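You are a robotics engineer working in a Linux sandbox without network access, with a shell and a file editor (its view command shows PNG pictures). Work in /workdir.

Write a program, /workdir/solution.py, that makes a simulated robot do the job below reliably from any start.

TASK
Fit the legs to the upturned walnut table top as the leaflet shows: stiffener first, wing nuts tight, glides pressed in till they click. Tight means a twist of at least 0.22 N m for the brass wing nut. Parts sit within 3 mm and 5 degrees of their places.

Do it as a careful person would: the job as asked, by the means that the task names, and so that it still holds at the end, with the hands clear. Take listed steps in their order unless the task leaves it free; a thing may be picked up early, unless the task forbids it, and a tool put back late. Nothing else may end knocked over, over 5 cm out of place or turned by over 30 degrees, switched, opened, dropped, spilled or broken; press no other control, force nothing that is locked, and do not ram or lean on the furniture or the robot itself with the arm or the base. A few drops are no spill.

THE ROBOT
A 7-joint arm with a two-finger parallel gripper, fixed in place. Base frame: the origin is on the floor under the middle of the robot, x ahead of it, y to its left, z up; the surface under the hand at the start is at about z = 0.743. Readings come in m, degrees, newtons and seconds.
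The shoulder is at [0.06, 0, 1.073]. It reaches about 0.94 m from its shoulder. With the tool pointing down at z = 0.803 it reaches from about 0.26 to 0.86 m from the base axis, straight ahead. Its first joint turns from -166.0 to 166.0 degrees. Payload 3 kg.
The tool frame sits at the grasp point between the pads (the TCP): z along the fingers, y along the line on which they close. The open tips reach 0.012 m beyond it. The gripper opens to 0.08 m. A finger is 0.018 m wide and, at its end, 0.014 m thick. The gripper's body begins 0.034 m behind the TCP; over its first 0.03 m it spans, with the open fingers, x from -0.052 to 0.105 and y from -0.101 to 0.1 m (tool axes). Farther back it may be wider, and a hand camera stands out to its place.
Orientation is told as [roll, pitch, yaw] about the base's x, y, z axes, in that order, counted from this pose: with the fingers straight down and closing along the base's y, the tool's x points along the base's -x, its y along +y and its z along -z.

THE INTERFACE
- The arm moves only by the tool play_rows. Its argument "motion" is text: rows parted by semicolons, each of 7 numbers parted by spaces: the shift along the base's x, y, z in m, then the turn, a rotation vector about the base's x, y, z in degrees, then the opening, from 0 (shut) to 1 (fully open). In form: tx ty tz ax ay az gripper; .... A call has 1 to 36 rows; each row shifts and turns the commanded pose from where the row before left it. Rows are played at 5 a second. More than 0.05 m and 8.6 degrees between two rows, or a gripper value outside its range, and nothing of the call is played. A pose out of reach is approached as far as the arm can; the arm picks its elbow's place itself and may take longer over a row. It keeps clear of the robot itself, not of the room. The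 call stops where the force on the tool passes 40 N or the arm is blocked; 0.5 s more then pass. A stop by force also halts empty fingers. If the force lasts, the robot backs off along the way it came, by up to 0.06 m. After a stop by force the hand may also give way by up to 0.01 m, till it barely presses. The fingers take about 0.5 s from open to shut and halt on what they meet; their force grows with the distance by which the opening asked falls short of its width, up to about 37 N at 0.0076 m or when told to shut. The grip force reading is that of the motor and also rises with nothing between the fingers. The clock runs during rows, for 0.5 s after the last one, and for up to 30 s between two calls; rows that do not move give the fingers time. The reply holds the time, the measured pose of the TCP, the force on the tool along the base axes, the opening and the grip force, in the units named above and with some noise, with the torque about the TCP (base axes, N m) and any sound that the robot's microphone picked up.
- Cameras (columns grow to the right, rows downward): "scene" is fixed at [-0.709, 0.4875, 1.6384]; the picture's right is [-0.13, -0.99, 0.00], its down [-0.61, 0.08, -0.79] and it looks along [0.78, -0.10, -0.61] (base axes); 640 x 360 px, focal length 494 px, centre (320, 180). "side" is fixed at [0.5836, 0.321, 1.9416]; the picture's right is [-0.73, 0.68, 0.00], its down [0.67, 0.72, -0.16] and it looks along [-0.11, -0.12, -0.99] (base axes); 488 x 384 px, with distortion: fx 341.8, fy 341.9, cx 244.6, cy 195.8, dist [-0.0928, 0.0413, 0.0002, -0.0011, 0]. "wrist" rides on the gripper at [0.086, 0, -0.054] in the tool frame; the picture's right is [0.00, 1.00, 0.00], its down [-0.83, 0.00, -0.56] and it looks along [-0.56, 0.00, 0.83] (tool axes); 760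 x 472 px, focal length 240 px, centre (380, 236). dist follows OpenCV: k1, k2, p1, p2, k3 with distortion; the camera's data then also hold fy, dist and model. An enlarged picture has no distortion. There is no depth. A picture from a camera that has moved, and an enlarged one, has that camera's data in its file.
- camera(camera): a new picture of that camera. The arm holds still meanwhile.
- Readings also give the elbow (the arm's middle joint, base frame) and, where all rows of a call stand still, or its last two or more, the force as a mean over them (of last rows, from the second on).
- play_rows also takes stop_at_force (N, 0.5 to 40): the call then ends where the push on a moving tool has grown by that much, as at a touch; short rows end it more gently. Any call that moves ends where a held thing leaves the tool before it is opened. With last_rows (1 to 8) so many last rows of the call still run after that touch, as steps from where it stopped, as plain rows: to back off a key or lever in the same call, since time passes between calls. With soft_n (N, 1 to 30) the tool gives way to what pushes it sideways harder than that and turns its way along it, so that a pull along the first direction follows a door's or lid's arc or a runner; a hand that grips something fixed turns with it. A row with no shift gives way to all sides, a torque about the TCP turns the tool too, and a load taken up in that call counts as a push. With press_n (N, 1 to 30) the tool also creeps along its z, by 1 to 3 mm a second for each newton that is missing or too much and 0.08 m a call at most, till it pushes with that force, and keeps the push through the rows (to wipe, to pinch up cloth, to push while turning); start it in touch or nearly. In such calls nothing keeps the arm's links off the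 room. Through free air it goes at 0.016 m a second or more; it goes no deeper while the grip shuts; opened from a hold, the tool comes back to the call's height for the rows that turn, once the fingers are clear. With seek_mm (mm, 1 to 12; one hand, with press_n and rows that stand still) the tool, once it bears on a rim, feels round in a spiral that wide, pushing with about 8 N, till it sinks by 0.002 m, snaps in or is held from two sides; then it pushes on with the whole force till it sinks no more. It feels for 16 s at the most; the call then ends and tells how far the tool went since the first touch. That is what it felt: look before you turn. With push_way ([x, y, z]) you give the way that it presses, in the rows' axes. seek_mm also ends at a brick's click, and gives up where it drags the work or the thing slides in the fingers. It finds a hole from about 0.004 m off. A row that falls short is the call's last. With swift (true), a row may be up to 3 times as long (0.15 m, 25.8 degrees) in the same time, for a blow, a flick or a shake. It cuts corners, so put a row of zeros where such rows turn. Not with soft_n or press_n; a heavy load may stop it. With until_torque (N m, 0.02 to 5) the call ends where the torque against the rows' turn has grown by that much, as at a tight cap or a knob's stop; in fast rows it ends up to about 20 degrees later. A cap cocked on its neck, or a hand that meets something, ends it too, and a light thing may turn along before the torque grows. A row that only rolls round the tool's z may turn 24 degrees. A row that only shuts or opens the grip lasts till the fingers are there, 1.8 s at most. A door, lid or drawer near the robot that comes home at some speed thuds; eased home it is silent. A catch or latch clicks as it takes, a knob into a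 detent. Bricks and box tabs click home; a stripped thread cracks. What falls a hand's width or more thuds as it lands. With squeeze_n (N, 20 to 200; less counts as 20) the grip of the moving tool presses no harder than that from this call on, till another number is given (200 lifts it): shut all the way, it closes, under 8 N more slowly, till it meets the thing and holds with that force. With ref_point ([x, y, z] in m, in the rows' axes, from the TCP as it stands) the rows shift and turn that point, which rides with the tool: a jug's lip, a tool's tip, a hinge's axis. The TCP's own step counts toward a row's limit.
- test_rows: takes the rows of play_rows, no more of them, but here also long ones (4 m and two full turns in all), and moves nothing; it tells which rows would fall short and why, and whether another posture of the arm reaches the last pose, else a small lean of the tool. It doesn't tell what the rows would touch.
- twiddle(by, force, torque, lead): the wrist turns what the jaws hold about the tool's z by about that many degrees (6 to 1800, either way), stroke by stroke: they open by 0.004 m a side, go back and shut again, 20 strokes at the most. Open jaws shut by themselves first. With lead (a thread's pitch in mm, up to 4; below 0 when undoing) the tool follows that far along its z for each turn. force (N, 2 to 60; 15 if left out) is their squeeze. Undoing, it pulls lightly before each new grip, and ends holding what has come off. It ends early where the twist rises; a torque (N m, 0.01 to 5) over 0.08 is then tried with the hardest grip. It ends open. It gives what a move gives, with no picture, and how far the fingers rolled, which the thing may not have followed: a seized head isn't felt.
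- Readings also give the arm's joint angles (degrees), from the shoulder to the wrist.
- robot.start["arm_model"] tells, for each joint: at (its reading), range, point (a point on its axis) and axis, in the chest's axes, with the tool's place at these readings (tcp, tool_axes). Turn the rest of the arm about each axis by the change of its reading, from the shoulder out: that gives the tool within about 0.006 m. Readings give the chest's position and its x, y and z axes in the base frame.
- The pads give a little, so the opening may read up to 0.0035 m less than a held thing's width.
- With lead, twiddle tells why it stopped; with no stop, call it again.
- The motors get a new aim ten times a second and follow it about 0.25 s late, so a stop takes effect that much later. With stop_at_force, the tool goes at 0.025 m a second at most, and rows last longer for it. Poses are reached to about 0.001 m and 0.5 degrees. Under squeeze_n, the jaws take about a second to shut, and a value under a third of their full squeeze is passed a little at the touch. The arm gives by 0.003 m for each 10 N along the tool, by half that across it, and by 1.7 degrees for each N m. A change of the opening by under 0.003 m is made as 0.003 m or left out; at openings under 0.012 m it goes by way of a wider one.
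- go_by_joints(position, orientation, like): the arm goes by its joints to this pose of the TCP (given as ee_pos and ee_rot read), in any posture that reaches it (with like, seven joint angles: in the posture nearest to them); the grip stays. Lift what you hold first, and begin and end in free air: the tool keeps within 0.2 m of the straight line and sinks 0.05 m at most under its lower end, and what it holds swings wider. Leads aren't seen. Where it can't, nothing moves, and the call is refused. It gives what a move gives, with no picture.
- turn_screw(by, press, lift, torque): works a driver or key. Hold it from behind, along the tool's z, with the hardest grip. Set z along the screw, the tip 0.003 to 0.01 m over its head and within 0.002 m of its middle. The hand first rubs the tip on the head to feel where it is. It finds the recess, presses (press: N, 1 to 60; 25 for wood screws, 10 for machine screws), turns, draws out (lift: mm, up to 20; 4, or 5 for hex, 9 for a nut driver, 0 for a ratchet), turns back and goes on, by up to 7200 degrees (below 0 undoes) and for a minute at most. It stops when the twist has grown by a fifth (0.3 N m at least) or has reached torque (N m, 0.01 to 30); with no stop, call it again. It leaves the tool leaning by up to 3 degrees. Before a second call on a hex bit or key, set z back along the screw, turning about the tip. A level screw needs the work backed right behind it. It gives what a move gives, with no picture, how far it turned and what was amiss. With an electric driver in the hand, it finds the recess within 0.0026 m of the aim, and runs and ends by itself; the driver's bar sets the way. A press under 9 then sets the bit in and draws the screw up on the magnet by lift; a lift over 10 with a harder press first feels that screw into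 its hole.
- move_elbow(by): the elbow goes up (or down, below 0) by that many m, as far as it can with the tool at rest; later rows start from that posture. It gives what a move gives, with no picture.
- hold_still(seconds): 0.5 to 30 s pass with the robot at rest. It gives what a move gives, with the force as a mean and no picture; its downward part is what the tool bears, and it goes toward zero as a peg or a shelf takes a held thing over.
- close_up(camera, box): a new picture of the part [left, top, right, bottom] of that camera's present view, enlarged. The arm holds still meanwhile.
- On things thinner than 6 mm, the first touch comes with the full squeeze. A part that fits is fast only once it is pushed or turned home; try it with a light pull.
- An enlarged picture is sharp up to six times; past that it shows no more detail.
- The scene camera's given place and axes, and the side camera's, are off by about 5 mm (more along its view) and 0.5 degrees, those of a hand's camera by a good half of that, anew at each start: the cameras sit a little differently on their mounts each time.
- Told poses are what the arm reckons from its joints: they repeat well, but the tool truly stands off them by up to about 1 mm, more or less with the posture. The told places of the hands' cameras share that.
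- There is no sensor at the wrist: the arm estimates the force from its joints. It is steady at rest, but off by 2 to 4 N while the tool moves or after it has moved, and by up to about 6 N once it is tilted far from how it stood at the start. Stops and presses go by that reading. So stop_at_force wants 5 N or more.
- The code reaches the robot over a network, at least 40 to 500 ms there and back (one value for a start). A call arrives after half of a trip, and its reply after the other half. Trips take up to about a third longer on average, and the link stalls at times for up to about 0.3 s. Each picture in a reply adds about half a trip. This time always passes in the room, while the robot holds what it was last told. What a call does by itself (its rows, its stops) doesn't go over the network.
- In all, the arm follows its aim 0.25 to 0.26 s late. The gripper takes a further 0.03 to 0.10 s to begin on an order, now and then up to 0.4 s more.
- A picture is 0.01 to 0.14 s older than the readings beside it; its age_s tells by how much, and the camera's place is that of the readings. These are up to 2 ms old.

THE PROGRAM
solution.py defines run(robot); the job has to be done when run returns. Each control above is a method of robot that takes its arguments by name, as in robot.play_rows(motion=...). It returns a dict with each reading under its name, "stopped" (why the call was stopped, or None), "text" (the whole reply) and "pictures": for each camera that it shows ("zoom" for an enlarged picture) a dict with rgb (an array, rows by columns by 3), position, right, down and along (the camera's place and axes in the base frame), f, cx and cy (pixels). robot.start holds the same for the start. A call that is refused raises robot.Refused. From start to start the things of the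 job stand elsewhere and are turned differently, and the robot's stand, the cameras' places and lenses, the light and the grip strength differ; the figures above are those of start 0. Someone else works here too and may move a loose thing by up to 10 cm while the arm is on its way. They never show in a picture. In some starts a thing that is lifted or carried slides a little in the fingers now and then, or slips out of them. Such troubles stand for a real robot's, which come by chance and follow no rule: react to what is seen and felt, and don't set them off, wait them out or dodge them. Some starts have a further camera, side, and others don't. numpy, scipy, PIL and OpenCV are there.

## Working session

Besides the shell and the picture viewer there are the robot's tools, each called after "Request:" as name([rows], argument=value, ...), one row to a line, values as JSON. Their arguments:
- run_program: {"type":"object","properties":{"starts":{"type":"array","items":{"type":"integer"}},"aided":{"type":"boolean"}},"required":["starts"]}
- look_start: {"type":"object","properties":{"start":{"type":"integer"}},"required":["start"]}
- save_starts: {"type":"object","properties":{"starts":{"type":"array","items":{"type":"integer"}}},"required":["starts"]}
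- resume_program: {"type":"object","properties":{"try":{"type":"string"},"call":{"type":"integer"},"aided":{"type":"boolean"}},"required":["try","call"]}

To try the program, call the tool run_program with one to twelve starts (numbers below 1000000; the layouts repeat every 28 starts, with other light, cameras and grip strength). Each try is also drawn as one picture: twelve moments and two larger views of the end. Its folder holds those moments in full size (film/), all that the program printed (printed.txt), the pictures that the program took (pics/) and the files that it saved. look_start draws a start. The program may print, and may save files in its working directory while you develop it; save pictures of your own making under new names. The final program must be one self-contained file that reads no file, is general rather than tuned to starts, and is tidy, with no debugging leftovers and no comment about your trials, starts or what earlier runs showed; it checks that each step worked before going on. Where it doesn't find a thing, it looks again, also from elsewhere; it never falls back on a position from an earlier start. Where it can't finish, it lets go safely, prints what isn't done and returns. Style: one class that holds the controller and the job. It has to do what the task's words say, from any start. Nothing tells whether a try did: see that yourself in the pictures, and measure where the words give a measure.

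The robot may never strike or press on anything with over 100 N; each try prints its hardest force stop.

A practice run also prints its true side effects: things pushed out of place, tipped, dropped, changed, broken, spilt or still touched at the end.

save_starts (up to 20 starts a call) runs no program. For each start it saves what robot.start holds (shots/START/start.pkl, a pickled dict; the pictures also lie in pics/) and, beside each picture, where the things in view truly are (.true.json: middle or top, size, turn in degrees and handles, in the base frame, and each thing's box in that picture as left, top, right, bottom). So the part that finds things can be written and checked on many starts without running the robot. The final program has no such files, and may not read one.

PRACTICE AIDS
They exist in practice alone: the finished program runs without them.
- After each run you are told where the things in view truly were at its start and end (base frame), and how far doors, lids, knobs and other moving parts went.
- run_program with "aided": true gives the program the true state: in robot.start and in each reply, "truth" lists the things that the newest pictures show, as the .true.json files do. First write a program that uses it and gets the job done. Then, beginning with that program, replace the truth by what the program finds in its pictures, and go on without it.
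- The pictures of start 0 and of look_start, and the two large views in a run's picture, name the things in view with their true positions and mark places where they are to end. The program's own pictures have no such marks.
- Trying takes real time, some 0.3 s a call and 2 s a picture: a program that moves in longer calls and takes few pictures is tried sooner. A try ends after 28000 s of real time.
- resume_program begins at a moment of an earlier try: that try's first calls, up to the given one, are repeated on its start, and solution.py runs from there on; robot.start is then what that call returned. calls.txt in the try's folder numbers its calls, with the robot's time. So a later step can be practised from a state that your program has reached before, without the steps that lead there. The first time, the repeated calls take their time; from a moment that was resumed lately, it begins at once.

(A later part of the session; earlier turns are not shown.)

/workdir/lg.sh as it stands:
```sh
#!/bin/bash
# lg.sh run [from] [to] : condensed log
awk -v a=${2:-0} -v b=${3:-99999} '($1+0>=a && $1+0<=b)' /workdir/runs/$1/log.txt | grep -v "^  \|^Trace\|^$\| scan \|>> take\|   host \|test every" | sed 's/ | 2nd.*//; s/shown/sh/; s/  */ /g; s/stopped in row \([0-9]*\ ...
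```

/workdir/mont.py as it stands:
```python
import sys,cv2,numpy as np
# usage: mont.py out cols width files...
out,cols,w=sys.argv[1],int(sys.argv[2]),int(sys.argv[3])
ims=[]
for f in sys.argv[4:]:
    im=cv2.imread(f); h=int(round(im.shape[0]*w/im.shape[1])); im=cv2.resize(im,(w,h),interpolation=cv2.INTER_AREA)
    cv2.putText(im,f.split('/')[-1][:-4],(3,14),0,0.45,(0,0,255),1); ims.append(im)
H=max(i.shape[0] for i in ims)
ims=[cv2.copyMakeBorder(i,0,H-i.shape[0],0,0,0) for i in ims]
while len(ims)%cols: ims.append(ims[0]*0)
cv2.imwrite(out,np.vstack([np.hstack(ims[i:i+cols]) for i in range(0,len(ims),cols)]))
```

Request:
run_program(starts=[3,13,10,1,4,6,14,16])

```text
start 3: the program ran to its end; ended at 347 s after 211 calls; force stops 0; side effects: none; picture: runs/057_start3/film.png
truly, at the start (base frame, m): steel stiffener middle [0.636, 0.063, 0.747], turned 47.0 degrees; steel leg frame middle [0.204, 0.487, 0.8], turned -46.0 degrees; steel leg frame middle [0.592, 0.127, 0.8], turned -43.0 degrees; wide washer middle [0.088, 0.477, 0.767], turned -45.0 degrees; wide washer middle [0.131, 0.52, 0.767], turned -45.0 degrees; wide washer middle [0.173, 0.562, 0.767], turned -45.0 degrees; wide washer middle [0.216, 0.604, 0.767], turned -45.0 degrees; brass wing nut middle [0.733, 0.081, 0.75], turned -71.0 degrees; white glide middle [0.386, 0.643, 0.75], turned -109.0 degrees; brass wing nut middle [0.579, -0.072, 0.75], turned 100.0 degrees; white glide middle [0.179, 0.262, 0.75], turned -158.0 degrees; brass wing nut middle [0.779, 0.022, 0.75], turned 157.0 degrees; white glide middle [0.101, 0.695, 0.75], turned 118.0 degrees; brass wing nut middle [0.806, 0.273, 0.75], turned -134.0 degrees; white glide middle [0.359,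 0.728, 0.75], turned 171.0 degrees; fittings holder middle [0.132, 0.561, 0.753], turned -45.0 degrees
truly, at the end (base frame, m): steel stiffener middle [0.404, 0.304, 0.764], turned -45.0 degrees; steel leg frame middle [0.3, 0.405, 0.831], turned -45.0 degrees; steel leg frame middle [0.505, 0.201, 0.831], turned -45.0 degrees; wide washer middle [0.088, 0.477, 0.767], turned -45.0 degrees; wide washer middle [0.131, 0.52, 0.767], turned -45.0 degrees; wide washer middle [0.173, 0.562, 0.767], turned -45.0 degrees; wide washer middle [0.216, 0.604, 0.767], turned -45.0 degrees; brass wing nut middle [0.733, 0.081, 0.75], turned -71.0 degrees; white glide middle [0.386, 0.643, 0.75], turned -109.0 degrees; brass wing nut middle [0.579, -0.072, 0.75], turned 100.0 degrees; white glide middle [0.179, 0.262, 0.75], turned -158.0 degrees; brass wing nut middle [0.779, 0.022, 0.75], turned 157.0 degrees; white glide middle [0.101, 0.695, 0.75], turned 118.0 degrees; brass wing nut middle [0.806, 0.273, 0.75], turned -134.0 degrees; white glide middle [0.359, 0.728, 0.75], turned 171.0 degrees; leaflet middle [0.669, 0.515, 0.873], turned -36.0 degrees
Setback: injected
Setback: the part can't be taken as it lies
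^^
SystemError: frames are on

calls 211 setbacks 2 313s

start 13: the program ran to its end; ended at 370 s after 203 calls; force stops 0; side effects: none; picture: runs/057_start13/film.png
truly, at the start (base frame, m): steel stiffener middle [0.645, 0.127, 0.747], turned 45.0 degrees; steel leg frame middle [0.2, 0.542, 0.8], turned -45.0 degrees; steel leg frame middle [0.696, 0.283, 0.8], turned 136.0 degrees; wide washer middle [0.066, 0.528, 0.767], turned -48.0 degrees; wide washer middle [0.11, 0.567, 0.767], turned -48.0 degrees; wide washer middle [0.155, 0.607, 0.767], turned -48.0 degrees; wide washer middle [0.2, 0.647, 0.767], turned -48.0 degrees; brass wing nut middle [0.641, -0.105, 0.75], turned -83.0 degrees; white glide middle [-0.003, 0.669, 0.75], turned -62.0 degrees; brass wing nut middle [0.488, 0.082, 0.75], turned 21.0 degrees; white glide middle [0.026, 0.461, 0.75], turned 53.0 degrees; brass wing nut middle [0.714, -0.012, 0.75], turned 107.0 degrees; white glide middle [0.346, 0.768, 0.75], turned 82.0 degrees; brass wing nut middle [0.831, 0.172, 0.75], turned 110.0 degrees; white glide middle [-0.073, 0.605, 0.75], turned -15.0 degrees; walnut table top middle [0.368, 0.339, 0.766], turned -45.0 degrees
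truly, at the end (base frame, m): steel stiffener middle [0.367, 0.34, 0.764], turned 135.0 degrees; steel leg frame middle [0.265, 0.441, 0.831], turned -45.0 degrees; steel leg frame middle [0.47, 0.236, 0.831], turned -45.0 degrees; wide washer middle [0.066, 0.528, 0.767], turned -48.0 degrees; wide washer middle [0.11, 0.567, 0.767], turned -48.0 degrees; wide washer middle [0.155, 0.607, 0.767], turned -48.0 degrees; wide washer middle [0.2, 0.647, 0.767], turned -48.0 degrees; brass wing nut middle [0.641, -0.105, 0.75], turned -83.0 degrees; white glide middle [-0.003, 0.669, 0.75], turned -62.0 degrees; brass wing nut middle [0.488, 0.082, 0.75], turned 21.0 degrees; white glide middle [0.026, 0.461, 0.75], turned 53.0 degrees; brass wing nut middle [0.714, -0.012, 0.75], turned 107.0 degrees; white glide middle [0.346, 0.768, 0.75], turned 82.0 degrees; brass wing nut middle [0.831, 0.172, 0.75], turned 110.0 degrees; white glide middle [-0.073, 0.605, 0.75], turned -15.0 degrees; walnut table top middle [0.368, 0.339, 0.766], turned -45.0 degrees
Setback: the fingers haven't got hold of the part
Setback: injected
^^
SystemError: frames are on

calls 203 setbacks 2 326s

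start 10: the program ran to its end; ended at 283 s after 166 calls; force stops 0; side effects: none; picture: runs/057_start10/film.png
truly, at the start (base frame, m): steel stiffener middle [0.553, 0.127, 0.747], turned 44.0 degrees; steel leg frame middle [0.143, 0.552, 0.8], turned -46.0 degrees; steel leg frame middle [0.615, 0.267, 0.8], turned -43.0 degrees; wide washer middle [0.03, 0.561, 0.767], turned -46.0 degrees; wide washer middle [0.073, 0.603, 0.767], turned -46.0 degrees; wide washer middle [0.116, 0.645, 0.767], turned -46.0 degrees; wide washer middle [0.159, 0.686, 0.767], turned -46.0 degrees; brass wing nut middle [0.589, 0.041, 0.75], turned 161.0 degrees; white glide middle [0.04, 0.816, 0.75], turned -112.0 degrees; brass wing nut middle [0.621, 0.123, 0.75], turned 28.0 degrees; white glide middle [-0.027, 0.718, 0.75], turned 70.0 degrees; brass wing nut middle [0.518, -0.008, 0.75], turned 105.0 degrees; white glide middle [0.353, 0.76, 0.75], turned 154.0 degrees; brass wing nut middle [0.713, 0.217, 0.75], turned 64.0 degrees; white glide middle [0.017, 0.437, 0.75], turned 43.0 degrees; walnut table top middle [0.332, 0.375, 0.766], turned -45.0 degrees
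truly, at the end (base frame, m): steel stiffener middle [0.332, 0.375, 0.764], turned 135.0 degrees; steel leg frame middle [0.23, 0.476, 0.831], turned -45.0 degrees; steel leg frame middle [0.434, 0.271, 0.831], turned -45.0 degrees; wide washer middle [0.03, 0.561, 0.767], turned -46.0 degrees; wide washer middle [0.073, 0.603, 0.767], turned -46.0 degrees; wide washer middle [0.116, 0.645, 0.767], turned -46.0 degrees; wide washer middle [0.159, 0.686, 0.767], turned -46.0 degrees; brass wing nut middle [0.589, 0.041, 0.75], turned 161.0 degrees; white glide middle [0.04, 0.816, 0.75], turned -112.0 degrees; brass wing nut middle [0.621, 0.123, 0.75], turned 28.0 degrees; white glide middle [-0.027, 0.718, 0.75], turned 70.0 degrees; brass wing nut middle [0.518, -0.008, 0.75], turned 105.0 degrees; white glide middle [0.353, 0.76, 0.75], turned 154.0 degrees; brass wing nut middle [0.713, 0.217, 0.75], turned 64.0 degrees; white glide middle [0.017, 0.437, 0.75], turned 43.0 degrees; walnut table top middle [0.332, 0.375, 0.766], turned -45.0 degrees
Setback: injected
^^
SystemError: frames are on

calls 166 setbacks 1 250s

start 1: the program ran to its end; ended at 333 s after 182 calls; force stops 0; side effects: none; picture: runs/057_start1/film.png
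truly, at the start (base frame, m): steel stiffener middle [0.639, 0.21, 0.747], turned 46.0 degrees; steel leg frame middle [0.216, 0.633, 0.8], turned -47.0 degrees; steel leg frame middle [0.576, 0.236, 0.8], turned -39.0 degrees; wide washer middle [0.09, 0.61, 0.767], turned -44.0 degrees; wide washer middle [0.132, 0.653, 0.767], turned -44.0 degrees; wide washer middle [0.174, 0.696, 0.767], turned -44.0 degrees; wide washer middle [0.215, 0.739, 0.767], turned -44.0 degrees; brass wing nut middle [0.596, 0.059, 0.75], turned 3.0 degrees; white glide middle [0.113, 0.836, 0.75], turned -25.0 degrees; brass wing nut middle [0.725, 0.393, 0.75], turned 150.0 degrees; white glide middle [0.038, 0.777, 0.75], turned 68.0 degrees; brass wing nut middle [0.777, 0.178, 0.75], turned -55.0 degrees; white glide middle [0.09, 0.503, 0.75], turned 101.0 degrees; brass wing nut middle [0.66, 0.122, 0.75], turned -144.0 degrees; white glide middle [0.404, 0.726, 0.75], turned 92.0 degrees; walnut table top middle [0.403, 0.445, 0.766], turned -45.0 degrees
truly, at the end (base frame, m): steel stiffener middle [0.403, 0.445, 0.764], turned 135.0 degrees; steel leg frame middle [0.301, 0.549, 0.831], turned -45.0 degrees; steel leg frame middle [0.505, 0.342, 0.831], turned -45.0 degrees; wide washer middle [0.09, 0.61, 0.767], turned -44.0 degrees; wide washer middle [0.132, 0.653, 0.767], turned -44.0 degrees; wide washer middle [0.174, 0.696, 0.767], turned -44.0 degrees; wide washer middle [0.215, 0.739, 0.767], turned -44.0 degrees; brass wing nut middle [0.596, 0.059, 0.75], turned 3.0 degrees; white glide middle [0.113, 0.836, 0.75], turned -25.0 degrees; brass wing nut middle [0.725, 0.393, 0.75], turned 150.0 degrees; white glide middle [0.038, 0.777, 0.75], turned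 68.0 degrees; brass wing nut middle [0.777, 0.178, 0.75], turned -55.0 degrees; white glide middle [0.09, 0.503, 0.75], turned 101.0 degrees; brass wing nut middle [0.66, 0.122, 0.75], turned -144.0 degrees; white glide middle [0.404, 0.726, 0.75], turned 92.0 degrees; walnut table top middle [0.403, 0.445, 0.766], turned -45.0 degrees
Setback: injected
^^
SystemError: frames are on

calls 182 setbacks 1 296s

start 4: the program ran to its end; ended at 377 s after 212 calls; force stops 0; side effects: none; picture: runs/057_start4/film.png
truly, at the start (base frame, m): steel stiffener middle [0.814, 0.203, 0.747], turned 51.0 degrees; steel leg frame middle [0.337, 0.638, 0.8], turned -43.0 degrees; steel leg frame middle [0.674, 0.217, 0.8], turned -44.0 degrees; wide washer middle [0.197, 0.595, 0.767], turned -45.0 degrees; wide washer middle [0.239, 0.638, 0.767], turned -45.0 degrees; wide washer middle [0.282, 0.68, 0.767], turned -45.0 degrees; wide washer middle [0.324, 0.723, 0.767], turned -45.0 degrees; brass wing nut middle [0.768, 0.011, 0.75], turned -131.0 degrees; white glide middle [0.316, 0.358, 0.75], turned -57.0 degrees; brass wing nut middle [0.848, 0.147, 0.75], turned -105.0 degrees; white glide middle [0.122, 0.569, 0.75], turned -58.0 degrees; brass wing nut middle [0.9, 0.107, 0.75], turned -87.0 degrees; white glide middle [0.456, 0.79, 0.75], turned -152.0 degrees; brass wing nut middle [0.664, 0.025, 0.75], turned -61.0 degrees; white glide middle [0.143, 0.754, 0.75], turned -28.0 degrees; fittings holder middle [0.241, 0.679, 0.753], turned -45.0 degrees
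truly, at the end (base frame, m): steel stiffener middle [0.509, 0.41, 0.764], turned 135.0 degrees; steel leg frame middle [0.613, 0.308, 0.831], turned -45.0 degrees; steel leg frame middle [0.406, 0.511, 0.831], turned -45.0 degrees; wide washer middle [0.197, 0.595, 0.767], turned -45.0 degrees; wide washer middle [0.239, 0.638, 0.767], turned -45.0 degrees; wide washer middle [0.282, 0.68, 0.767], turned -45.0 degrees; wide washer middle [0.324, 0.723, 0.767], turned -45.0 degrees; brass wing nut middle [0.768, 0.011, 0.75], turned -131.0 degrees; white glide middle [0.316, 0.358, 0.75], turned -57.0 degrees; brass wing nut middle [0.848, 0.147, 0.75], turned -105.0 degrees; white glide middle [0.122, 0.569, 0.75], turned -58.0 degrees; brass wing nut middle [0.9, 0.107, 0.75], turned -87.0 degrees; white glide middle [0.456, 0.79, 0.75], turned -152.0 degrees; brass wing nut middle [0.664, 0.025, 0.75], turned -61.0 degrees; white glide middle [0.143, 0.754, 0.75], turned -28.0 degrees; walnut table top middle [0.509, 0.41, 0.766], turned -45.0 degrees
Setback: injected
Setback: the part is no longer where it was
Setback: the part is no longer where it was
^^
SystemError: frames are on

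calls 212 setbacks 3 359s

start 6: the program ran to its end; ended at 423 s after 231 calls; force stops 0; side effects: none; picture: runs/057_start6/film.png
truly, at the start (base frame, m): steel stiffener middle [0.364, 0.218, 0.747], turned -45.0 degrees; steel leg frame middle [0.21, 0.576, 0.8], turned -42.0 degrees; steel leg frame middle [0.629, 0.22, 0.8], turned -46.0 degrees; wide washer middle [0.126, 0.599, 0.767], turned -45.0 degrees; wide washer middle [0.169, 0.642, 0.767], turned -45.0 degrees; wide washer middle [0.211, 0.684, 0.767], turned -45.0 degrees; wide washer middle [0.254, 0.726, 0.767], turned -45.0 degrees; brass wing nut middle [0.638, 0.07, 0.75], turned 82.0 degrees; white glide middle [0.122, 0.78, 0.75], turned 24.0 degrees; brass wing nut middle [0.696, 0.0, 0.75], turned -103.0 degrees; white glide middle [0.036, 0.719, 0.75], turned 155.0 degrees; brass wing nut middle [0.777, 0.357, 0.75], turned -103.0 degrees; white glide middle [0.35, 0.726, 0.75], turned -137.0 degrees; brass wing nut middle [0.763, 0.255, 0.75], turned -136.0 degrees; white glide middle [0.29, 0.799, 0.75], turned -36.0 degrees; fittings holder middle [0.17, 0.683, 0.753], turned -45.0 degrees
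truly, at the end (base frame, m): steel stiffener middle [0.441, 0.408, 0.771], turned -45.0 degrees; steel leg frame middle [0.21, 0.576, 0.8], turned -42.0 degrees; steel leg frame middle [0.629, 0.22, 0.8], turned -46.0 degrees; wide washer middle [0.126, 0.599, 0.767], turned -45.0 degrees; wide washer middle [0.169, 0.642, 0.767], turned -45.0 degrees; wide washer middle [0.211, 0.684, 0.767], turned -45.0 degrees; wide washer middle [0.254, 0.726, 0.767], turned -45.0 degrees; brass wing nut middle [0.638, 0.07, 0.75], turned 82.0 degrees; white glide middle [0.122, 0.78, 0.75], turned 24.0 degrees; brass wing nut middle [0.696, 0.0, 0.75], turned -103.0 degrees; white glide middle [0.036, 0.719, 0.75], turned 155.0 degrees; brass wing nut middle [0.777, 0.357, 0.75], turned -103.0 degrees; white glide middle [0.35, 0.726, 0.75], turned -137.0 degrees; brass wing nut middle [0.763, 0.255, 0.75], turned -136.0 degrees; white glide middle [0.29, 0.799, 0.75], turned -36.0 degrees; walnut table top middle [0.438, 0.41, 0.766], turned -45.0 degrees
Setback: injected
Setback: the part isn't in its seat
Setback: the hand can't get at the stiffener
Setback: the fingers haven't got hold of the part
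Setback: the fingers haven't got hold of the part
Setback: the fingers haven't got hold of the part
Setback: the fingers haven't got hold of the part
Setback: the fingers haven't got hold of the part
ystemError: too many setbacks

calls 231 setbacks 8 358s

start 14: the program ran to its end; ended at 477 s after 214 calls; force stops 1, the hardest at 40 N; side effects: none; picture: runs/057_start14/film.png
truly, at the start (base frame, m): steel stiffener middle [0.798, -0.326, 0.747], turned -37.0 degrees; steel leg frame middle [0.5, 0.345, 0.8], turned -91.0 degrees; steel leg frame middle [0.461, -0.215, 0.8], turned -86.0 degrees; wide washer middle [0.43, 0.462, 0.767], turned -91.0 degrees; wide washer middle [0.49, 0.461, 0.767], turned -91.0 degrees; wide washer middle [0.55, 0.46, 0.767], turned -91.0 degrees; wide washer middle [0.61, 0.46, 0.767], turned -91.0 degrees; brass wing nut middle [0.532, -0.291, 0.75], turned 10.0 degrees; white glide middle [0.685, 0.537, 0.75], turned -64.0 degrees; brass wing nut middle [0.334, -0.327, 0.75], turned 75.0 degrees; white glide middle [0.69, 0.424, 0.75], turned 168.0 degrees; brass wing nut middle [0.447, -0.382, 0.75], turned -13.0 degrees; white glide middle [0.34, 0.555, 0.75], turned 76.0 degrees; brass wing nut middle [0.72, -0.094, 0.75], turned 101.0 degrees; white glide middle [0.363, 0.447, 0.75], turned 21.0 degrees; walnut table top middle [0.5, 0.08, 0.766], turned -90.0 degrees
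truly, at the end (base frame, m): steel stiffener middle [0.73, -0.235, 0.807], turned -7.0 degrees; steel leg frame middle [0.5, 0.345, 0.8], turned -91.0 degrees; steel leg frame middle [0.457, -0.214, 0.8], turned -86.0 degrees; wide washer middle [0.43, 0.462, 0.767], turned -91.0 degrees; wide washer middle [0.49, 0.461, 0.767], turned -91.0 degrees; wide washer middle [0.55, 0.46, 0.767], turned -91.0 degrees; wide washer middle [0.61, 0.46, 0.767], turned -91.0 degrees; brass wing nut middle [0.532, -0.291, 0.75], turned 10.0 degrees; white glide middle [0.685, 0.537, 0.75], turned -64.0 degrees; brass wing nut middle [0.334, -0.327, 0.75], turned 75.0 degrees; white glide middle [0.69, 0.424, 0.75], turned 168.0 degrees; brass wing nut middle [0.447, -0.382, 0.75], turned -13.0 degrees; white glide middle [0.34, 0.555, 0.75], turned 76.0 degrees; white glide middle [0.363, 0.447, 0.75], turned 21.0 degrees; fittings holder middle [0.52, 0.489, 0.753], turned -91.0 degrees; walnut table top middle [0.5, 0.08, 0.766], turned -90.0 degrees
Setback: injected
Setback: the pictures disagree on how the part lies
Setback: stopped in row 22: the force on the tool passed its limit at 40 N (the readings are from after the stop); the commanded pose is now the measured one
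Setback: the part is no longer where it was
Setback: the part is no longer where it was
Setback: the part is no longer where it was
Setback: the part is no longer where it was
Setback: the part is no longer where it was
ystemError: too many setbacks

calls 214 setbacks 8 463s

start 16: the program ran to its end; ended at 310 s after 189 calls; force stops 0; side effects: none; picture: runs/057_start16/film.png
truly, at the start (base frame, m): steel stiffener middle [0.647, 0.207, 0.747], turned 53.0 degrees; steel leg frame middle [0.164, 0.57, 0.8], turned -48.0 degrees; steel leg frame middle [0.565, 0.226, 0.8], turned -44.0 degrees; wide washer middle [0.072, 0.592, 0.767], turned -44.0 degrees; wide washer middle [0.114, 0.635, 0.767], turned -44.0 degrees; wide washer middle [0.156, 0.678, 0.767], turned -44.0 degrees; wide washer middle [0.197, 0.721, 0.767], turned -44.0 degrees; brass wing nut middle [0.536, 0.012, 0.75], turned -7.0 degrees; white glide middle [0.084, 0.814, 0.75], turned -177.0 degrees; brass wing nut middle [0.654, 0.066, 0.75], turned -9.0 degrees; white glide middle [0.003, 0.541, 0.75], turned -157.0 degrees; brass wing nut middle [0.716, 0.194, 0.75], turned 56.0 degrees; white glide middle [0.288, 0.77, 0.75], turned -113.0 degrees; brass wing nut middle [0.508, 0.062, 0.75], turned 18.0 degrees; white glide middle [0.019, 0.747, 0.75], turned -11.0 degrees; walnut table top middle [0.368, 0.41, 0.766], turned -45.0 degrees
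truly, at the end (base frame, m): steel stiffener middle [0.368, 0.409, 0.764], turned 135.0 degrees; steel leg frame middle [0.264, 0.513, 0.831], turned -45.0 degrees; steel leg frame middle [0.469, 0.308, 0.831], turned -45.0 degrees; wide washer middle [0.072, 0.592, 0.767], turned -44.0 degrees; wide washer middle [0.114, 0.635, 0.767], turned -44.0 degrees; wide washer middle [0.156, 0.678, 0.767], turned -44.0 degrees; wide washer middle [0.197, 0.721, 0.767], turned -44.0 degrees; brass wing nut middle [0.536, 0.012, 0.75], turned -7.0 degrees; white glide middle [0.084, 0.814, 0.75], turned -177.0 degrees; brass wing nut middle [0.654, 0.066, 0.75], turned -9.0 degrees; white glide middle [0.003, 0.541, 0.75], turned -157.0 degrees; brass wing nut middle [0.716, 0.194, 0.75], turned 56.0 degrees; white glide middle [0.288, 0.77, 0.75], turned -113.0 degrees; brass wing nut middle [0.508, 0.062, 0.75], turned 18.0 degrees; white glide middle [0.019, 0.747, 0.75], turned -11.0 degrees; walnut table top middle [0.368, 0.41, 0.766], turned -45.0 degrees
Setback: injected
Setback: another part is no longer where it was
^^
SystemError: frames are on

calls 189 setbacks 2 325s
```

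```bash
cd /workdir; for s in 6 14 4; do echo == $s; W=150 ./lg.sh 057_start$s 50 470 | sed -n '/INJECT/,$p' | grep -v ">> \|unwind\|check_top\|forget" | cut -c1-112 | head -$((s==4?14:25)); done; R=runs/057_start6/dbg; Q=runs/057_start14/dbg; python mont.py /tmp/m.jpg 3 620 $(ls $R/*refind_stiff* | sed -n '4,6p') $(ls $Q/*refind_stiff* | sed -n '2p;6p') $(ls runs/057_start14/film/* | tail -1)
```

```text
== 6
72 INJECT stiffener [ 37.2 -83.2 40.3] yaw -0 tilt 0.1
73 SETBACK in line_up injected
83 MOVE stiffener [ 37.1 -83.4 0.2] yaw 0 tilt 0.1 seat lean 0 cost 1.0 w 0.014 [0. 0. 0.01]
89 rf stiffener OK [ 37.2 -83.2 0.3] yaw 0 tilt 0.1 sup 0.87 sh 1.00 ovl 0.69
96 shut pos [406. 324.9 790. ] F [-0.44 -0.16 0.53] Tz 0.01 w 0.0138 
101 cc stiffener OK slip [-0. -0.17 0. 0. -0. 0.07] sup 0.91 sh 0.36 ovl 0.83
103 STOP pos [438.7 410.6 788.8] F [-1.2 -0.6 -4.8] Tz 0.14 w 0.0138 row 7 force
103 lower off [ 0.41 0.45 4.7 0.26 0.22 -0.03] F [-1.2 -0.6 -4.8]
105 cc stiffener OK slip [ 0. -0.02 -0. -0. 0. 0.08] sup 0.90 sh 0.31 ovl 0.95
105 misfit 0.9 up 14.0
110 cc stiffener OK slip [-0. 0.01 -0. 0. -0. -0.01] sup 0.85 sh 0.38 ovl 0.84
114 cc stiffener OK slip [-0. 0.01 0. -0. -0. -0.26] sup 0.99 sh 0.30 ovl 0.92
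114 misfit 0.9 up 10.1
120 rf stiffener OK [ 4. 0.7 -7.1] yaw 0 tilt 2.7 sup 0.84 sh 1.00 ovl 0.72
120 misfit 4.2 up 13.9
120 SETBACK in insert the part isn't in its seat
126 SETBACK the hand can't get at the stiffener
133 MOVE stiffener [2.6 2.3 1.6] yaw 1 tilt 28.1 STAGE lean 0 cost 4.2 w 0.014 [0. 0. 0.01]
139 rf stiffener OK [ 3. -2.9 0.2] yaw 1 tilt 0.0 sup 0.73 sh 1.00 ovl 0.66
146 shut pos [438.6 406.2 790.4] F [-1.24 1.09 2.54] Tz 0.05 w 0.0 
147 SETBACK in take the fingers haven't got hold of the part
153 MOVE stiffener [ 3. -2.9 0.2] yaw 1 tilt 0.0 seat lean 0 cost 2.2 w 0.014 [-0.02 0. 0.01]
159 rf stiffener OK [ 2.9 -3.7 0.2] yaw 1 tilt 0.1 sup 0.69 sh 1.00 ovl 0.67
166 shut pos [424.4 419.7 790.1] F [-0.73 0.4 0.4 ] Tz 0.14 w 0.0 
167 SETBACK in take the fingers haven't got hold of the part
== 14
74 INJECT stiffener [311.6 227.8 104.8] yaw 83 tilt 4.0
75 SETBACK in line_up injected
82 MOVE stiffener [315.3 229.1 20.9] yaw 83 tilt 21.5 STAGE lean 20 cost 10.8 w 0.014 [-0.01 0. 0.01]
86 rf stiffener OK [333.6 174.9 23.7] yaw 86 tilt 35.2 sup 0.76 sh 1.00 ovl 0.75
89 rf stiffener OK [327.3 217.4 23.3] yaw 86 tilt 34.9 sup 0.72 sh 1.00 ovl 0.75
92 rf stiffener OK [331.5 184.9 22.4] yaw 86 tilt 35.4 sup 0.81 sh 0.97 ovl 0.72
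95 rf stiffener OK [327.2 216.3 24.1] yaw 86 tilt 34.9 sup 0.72 sh 1.00 ovl 0.75
95 SETBACK in take the pictures disagree on how the part lies
101 MOVE stiffener [327.2 216.3 24.1] yaw 86 tilt 34.9 STAGE lean 20 cost 10.5 w 0.014 [0. 0. 0.01]
107 rf stiffener OK [332.1 220.8 12.9] yaw 88 tilt 33.7 sup 0.71 sh 1.00 ovl 0.78
109 STOP pos [ 709.3 -247.4 838.1] F [ 1.56 0.94 22.73] Tz 0.09 w 0.0338 stopped in row 22: the force on the too
109 SETBACK in take stopped in row 22: the force on the tool passed its limit at 40 N (the readings are from aft
113 rf stiffener NO [310.3 229.3 -31. ] yaw 82 tilt 0.0 sup 0.47 sh 0.88 ovl 0.44
122 rf stiffener NO [ -2.1 -0.1 -13.9] yaw 1 tilt 0.0 sup 0.53 sh 1.00 ovl 0.00
126 MOVE stiffener [-273.7 22. -31.1] yaw 89 tilt 0.0 seat lean 0 cost 1.1 w 0.014 [0. 0. 0.01]
132 rf stiffener NO [-277.8 14.3 -31.1] yaw 89 tilt 0.0 sup 0.46 sh 0.50 ovl 0.77
132 SETBACK in take the part is no longer where it was
147 rf stiffener NO [ -2.5 1.3 -14. ] yaw 0 tilt 0.0 sup 0.51 sh 1.00 ovl 0.00
151 MOVE stiffener [-273.7 21.8 -31.1] yaw 89 tilt 0.0 seat lean 10 cost 3.8 w 0.014 [0.02 0. 0.01]
157 rf stiffener NO [-278.4 11. -31.1] yaw 89 tilt 0.0 sup 0.50 sh 0.44 ovl 0.77
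157 SETBACK in take the part is no longer where it was
169 rf stiffener NO [ 8.3 -3.4 -7. ] yaw -1 tilt 2.7 sup 0.53 sh 1.00 ovl 0.00
173 MOVE stiffener [-273.8 22. -31.1] yaw 89 tilt 0.0 seat lean 20 cost 4.3 w 0.014 [-0.02 0. 0.01]
179 rf stiffener NO [-278.9 -26. -31.1] yaw 89 tilt 0.0 sup 0.51 sh 0.49 ovl 0.77
179 SETBACK in take the part is no longer where it was
== 4
62 INJECT stiffener [165.3 35.1 61.9] yaw 141 tilt 0.3
63 SETBACK in line_up injected
70 MOVE frame [252.8 -20. -30.9] yaw 1 tilt 0.1 STAGE lean 10 cost 10.2 w 0.022 [ 0. -0.12 0.1 ]
76 rf frame OK [253. -19.9 -30.5] yaw 1 tilt 0.2 sup 0.91 sh 0.74 ovl 0.91
81 lower off [ 0.05 -0.09 -1.09 -0.25 0.24 -0.24] F [-0.8 1.1 1.2]
84 shut pos [588.9 129.6 833.7] F [-1.34 -0.48 1.24] Tz 0.0 w 0.0217 
90 cc frame OK slip [ 0.36 16.8 15.86 -8.02 -0.68 0.25] sup 0.86 sh 0.80 ovl 0.95
93 lower off [ 0.02 0.49 1.11 -0.12 0.02 0.1 ] F [ 0.5 -0.6 -3.2]
97 rf frame OK [ 2. -104.8 0.2] yaw -90 tilt 0.2 sup 0.93 sh 1.00 ovl 0.93
100 MOVE stiffener [241.1 78.6 -31. ] yaw 118 tilt 0.1 seat lean 0 cost 3.2 w 0.014 [-0.04 0. 0.01]
104 rf stiffener NO [281.2 56.2 -30.9] yaw 114 tilt 0.1 sup 0.11 sh 1.00 ovl 0.05
105 SETBACK in take the part is no longer where it was
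111 MOVE stiffener [226.9 61.6 -0.1] yaw 42 tilt 12.7 STAGE lean 10 cost 8.2 w 0.014 [0.01 0. 0.01]
115 rf stiffener NO [226.3 60. -0.1] yaw 42 tilt 12.7 sup 0.14 sh 1.00 ovl 0.39
```

View /tmp/m.jpg

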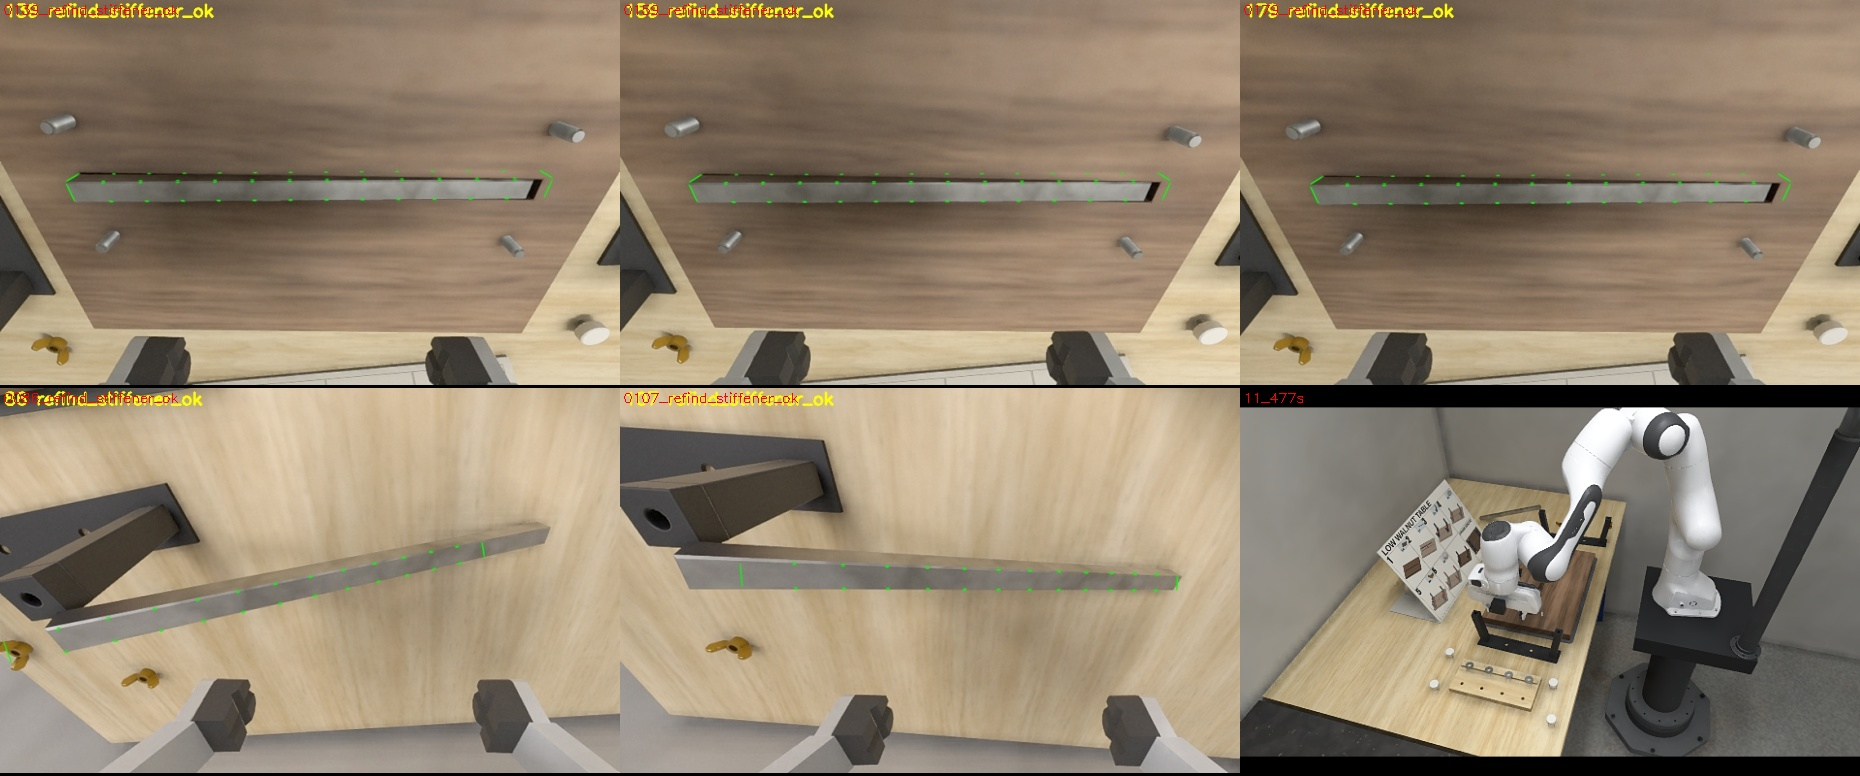

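```bash
cd /workdir; wc -l src/*.py; cat final.sh mk.sh; cat src/head.py
```

```text
   217 src/find.py
   195 src/geo.py
     9 src/head.py
   858 src/job.py
   121 src/parts.py
   430 src/plan.py
    92 src/vis.py
  1922 total
#!/bin/bash
# final, self-contained build
cd /workdir
{ cat src/head.py src/geo.py src/parts.py src/vis.py src/find.py src/plan.py src/job.py; printf '\n\ndef run(robot):\n    TableFitter(robot).work()\n'; } > solution.py
#!/bin/bash
# mk.sh exp.py : experiment build
cd /workdir; cat src/head.py src/geo.py src/parts.py src/vis.py $(ls src/find.py 2>/dev/null) src/plan.py src/job.py devjob.py $1 > solution.py
from contextlib import suppress
from itertools import groupby, product
from types import SimpleNamespace as Record

import cv2
import numpy as np
from scipy.spatial import ConvexHull
from scipy.spatial.transform import Rotation
```

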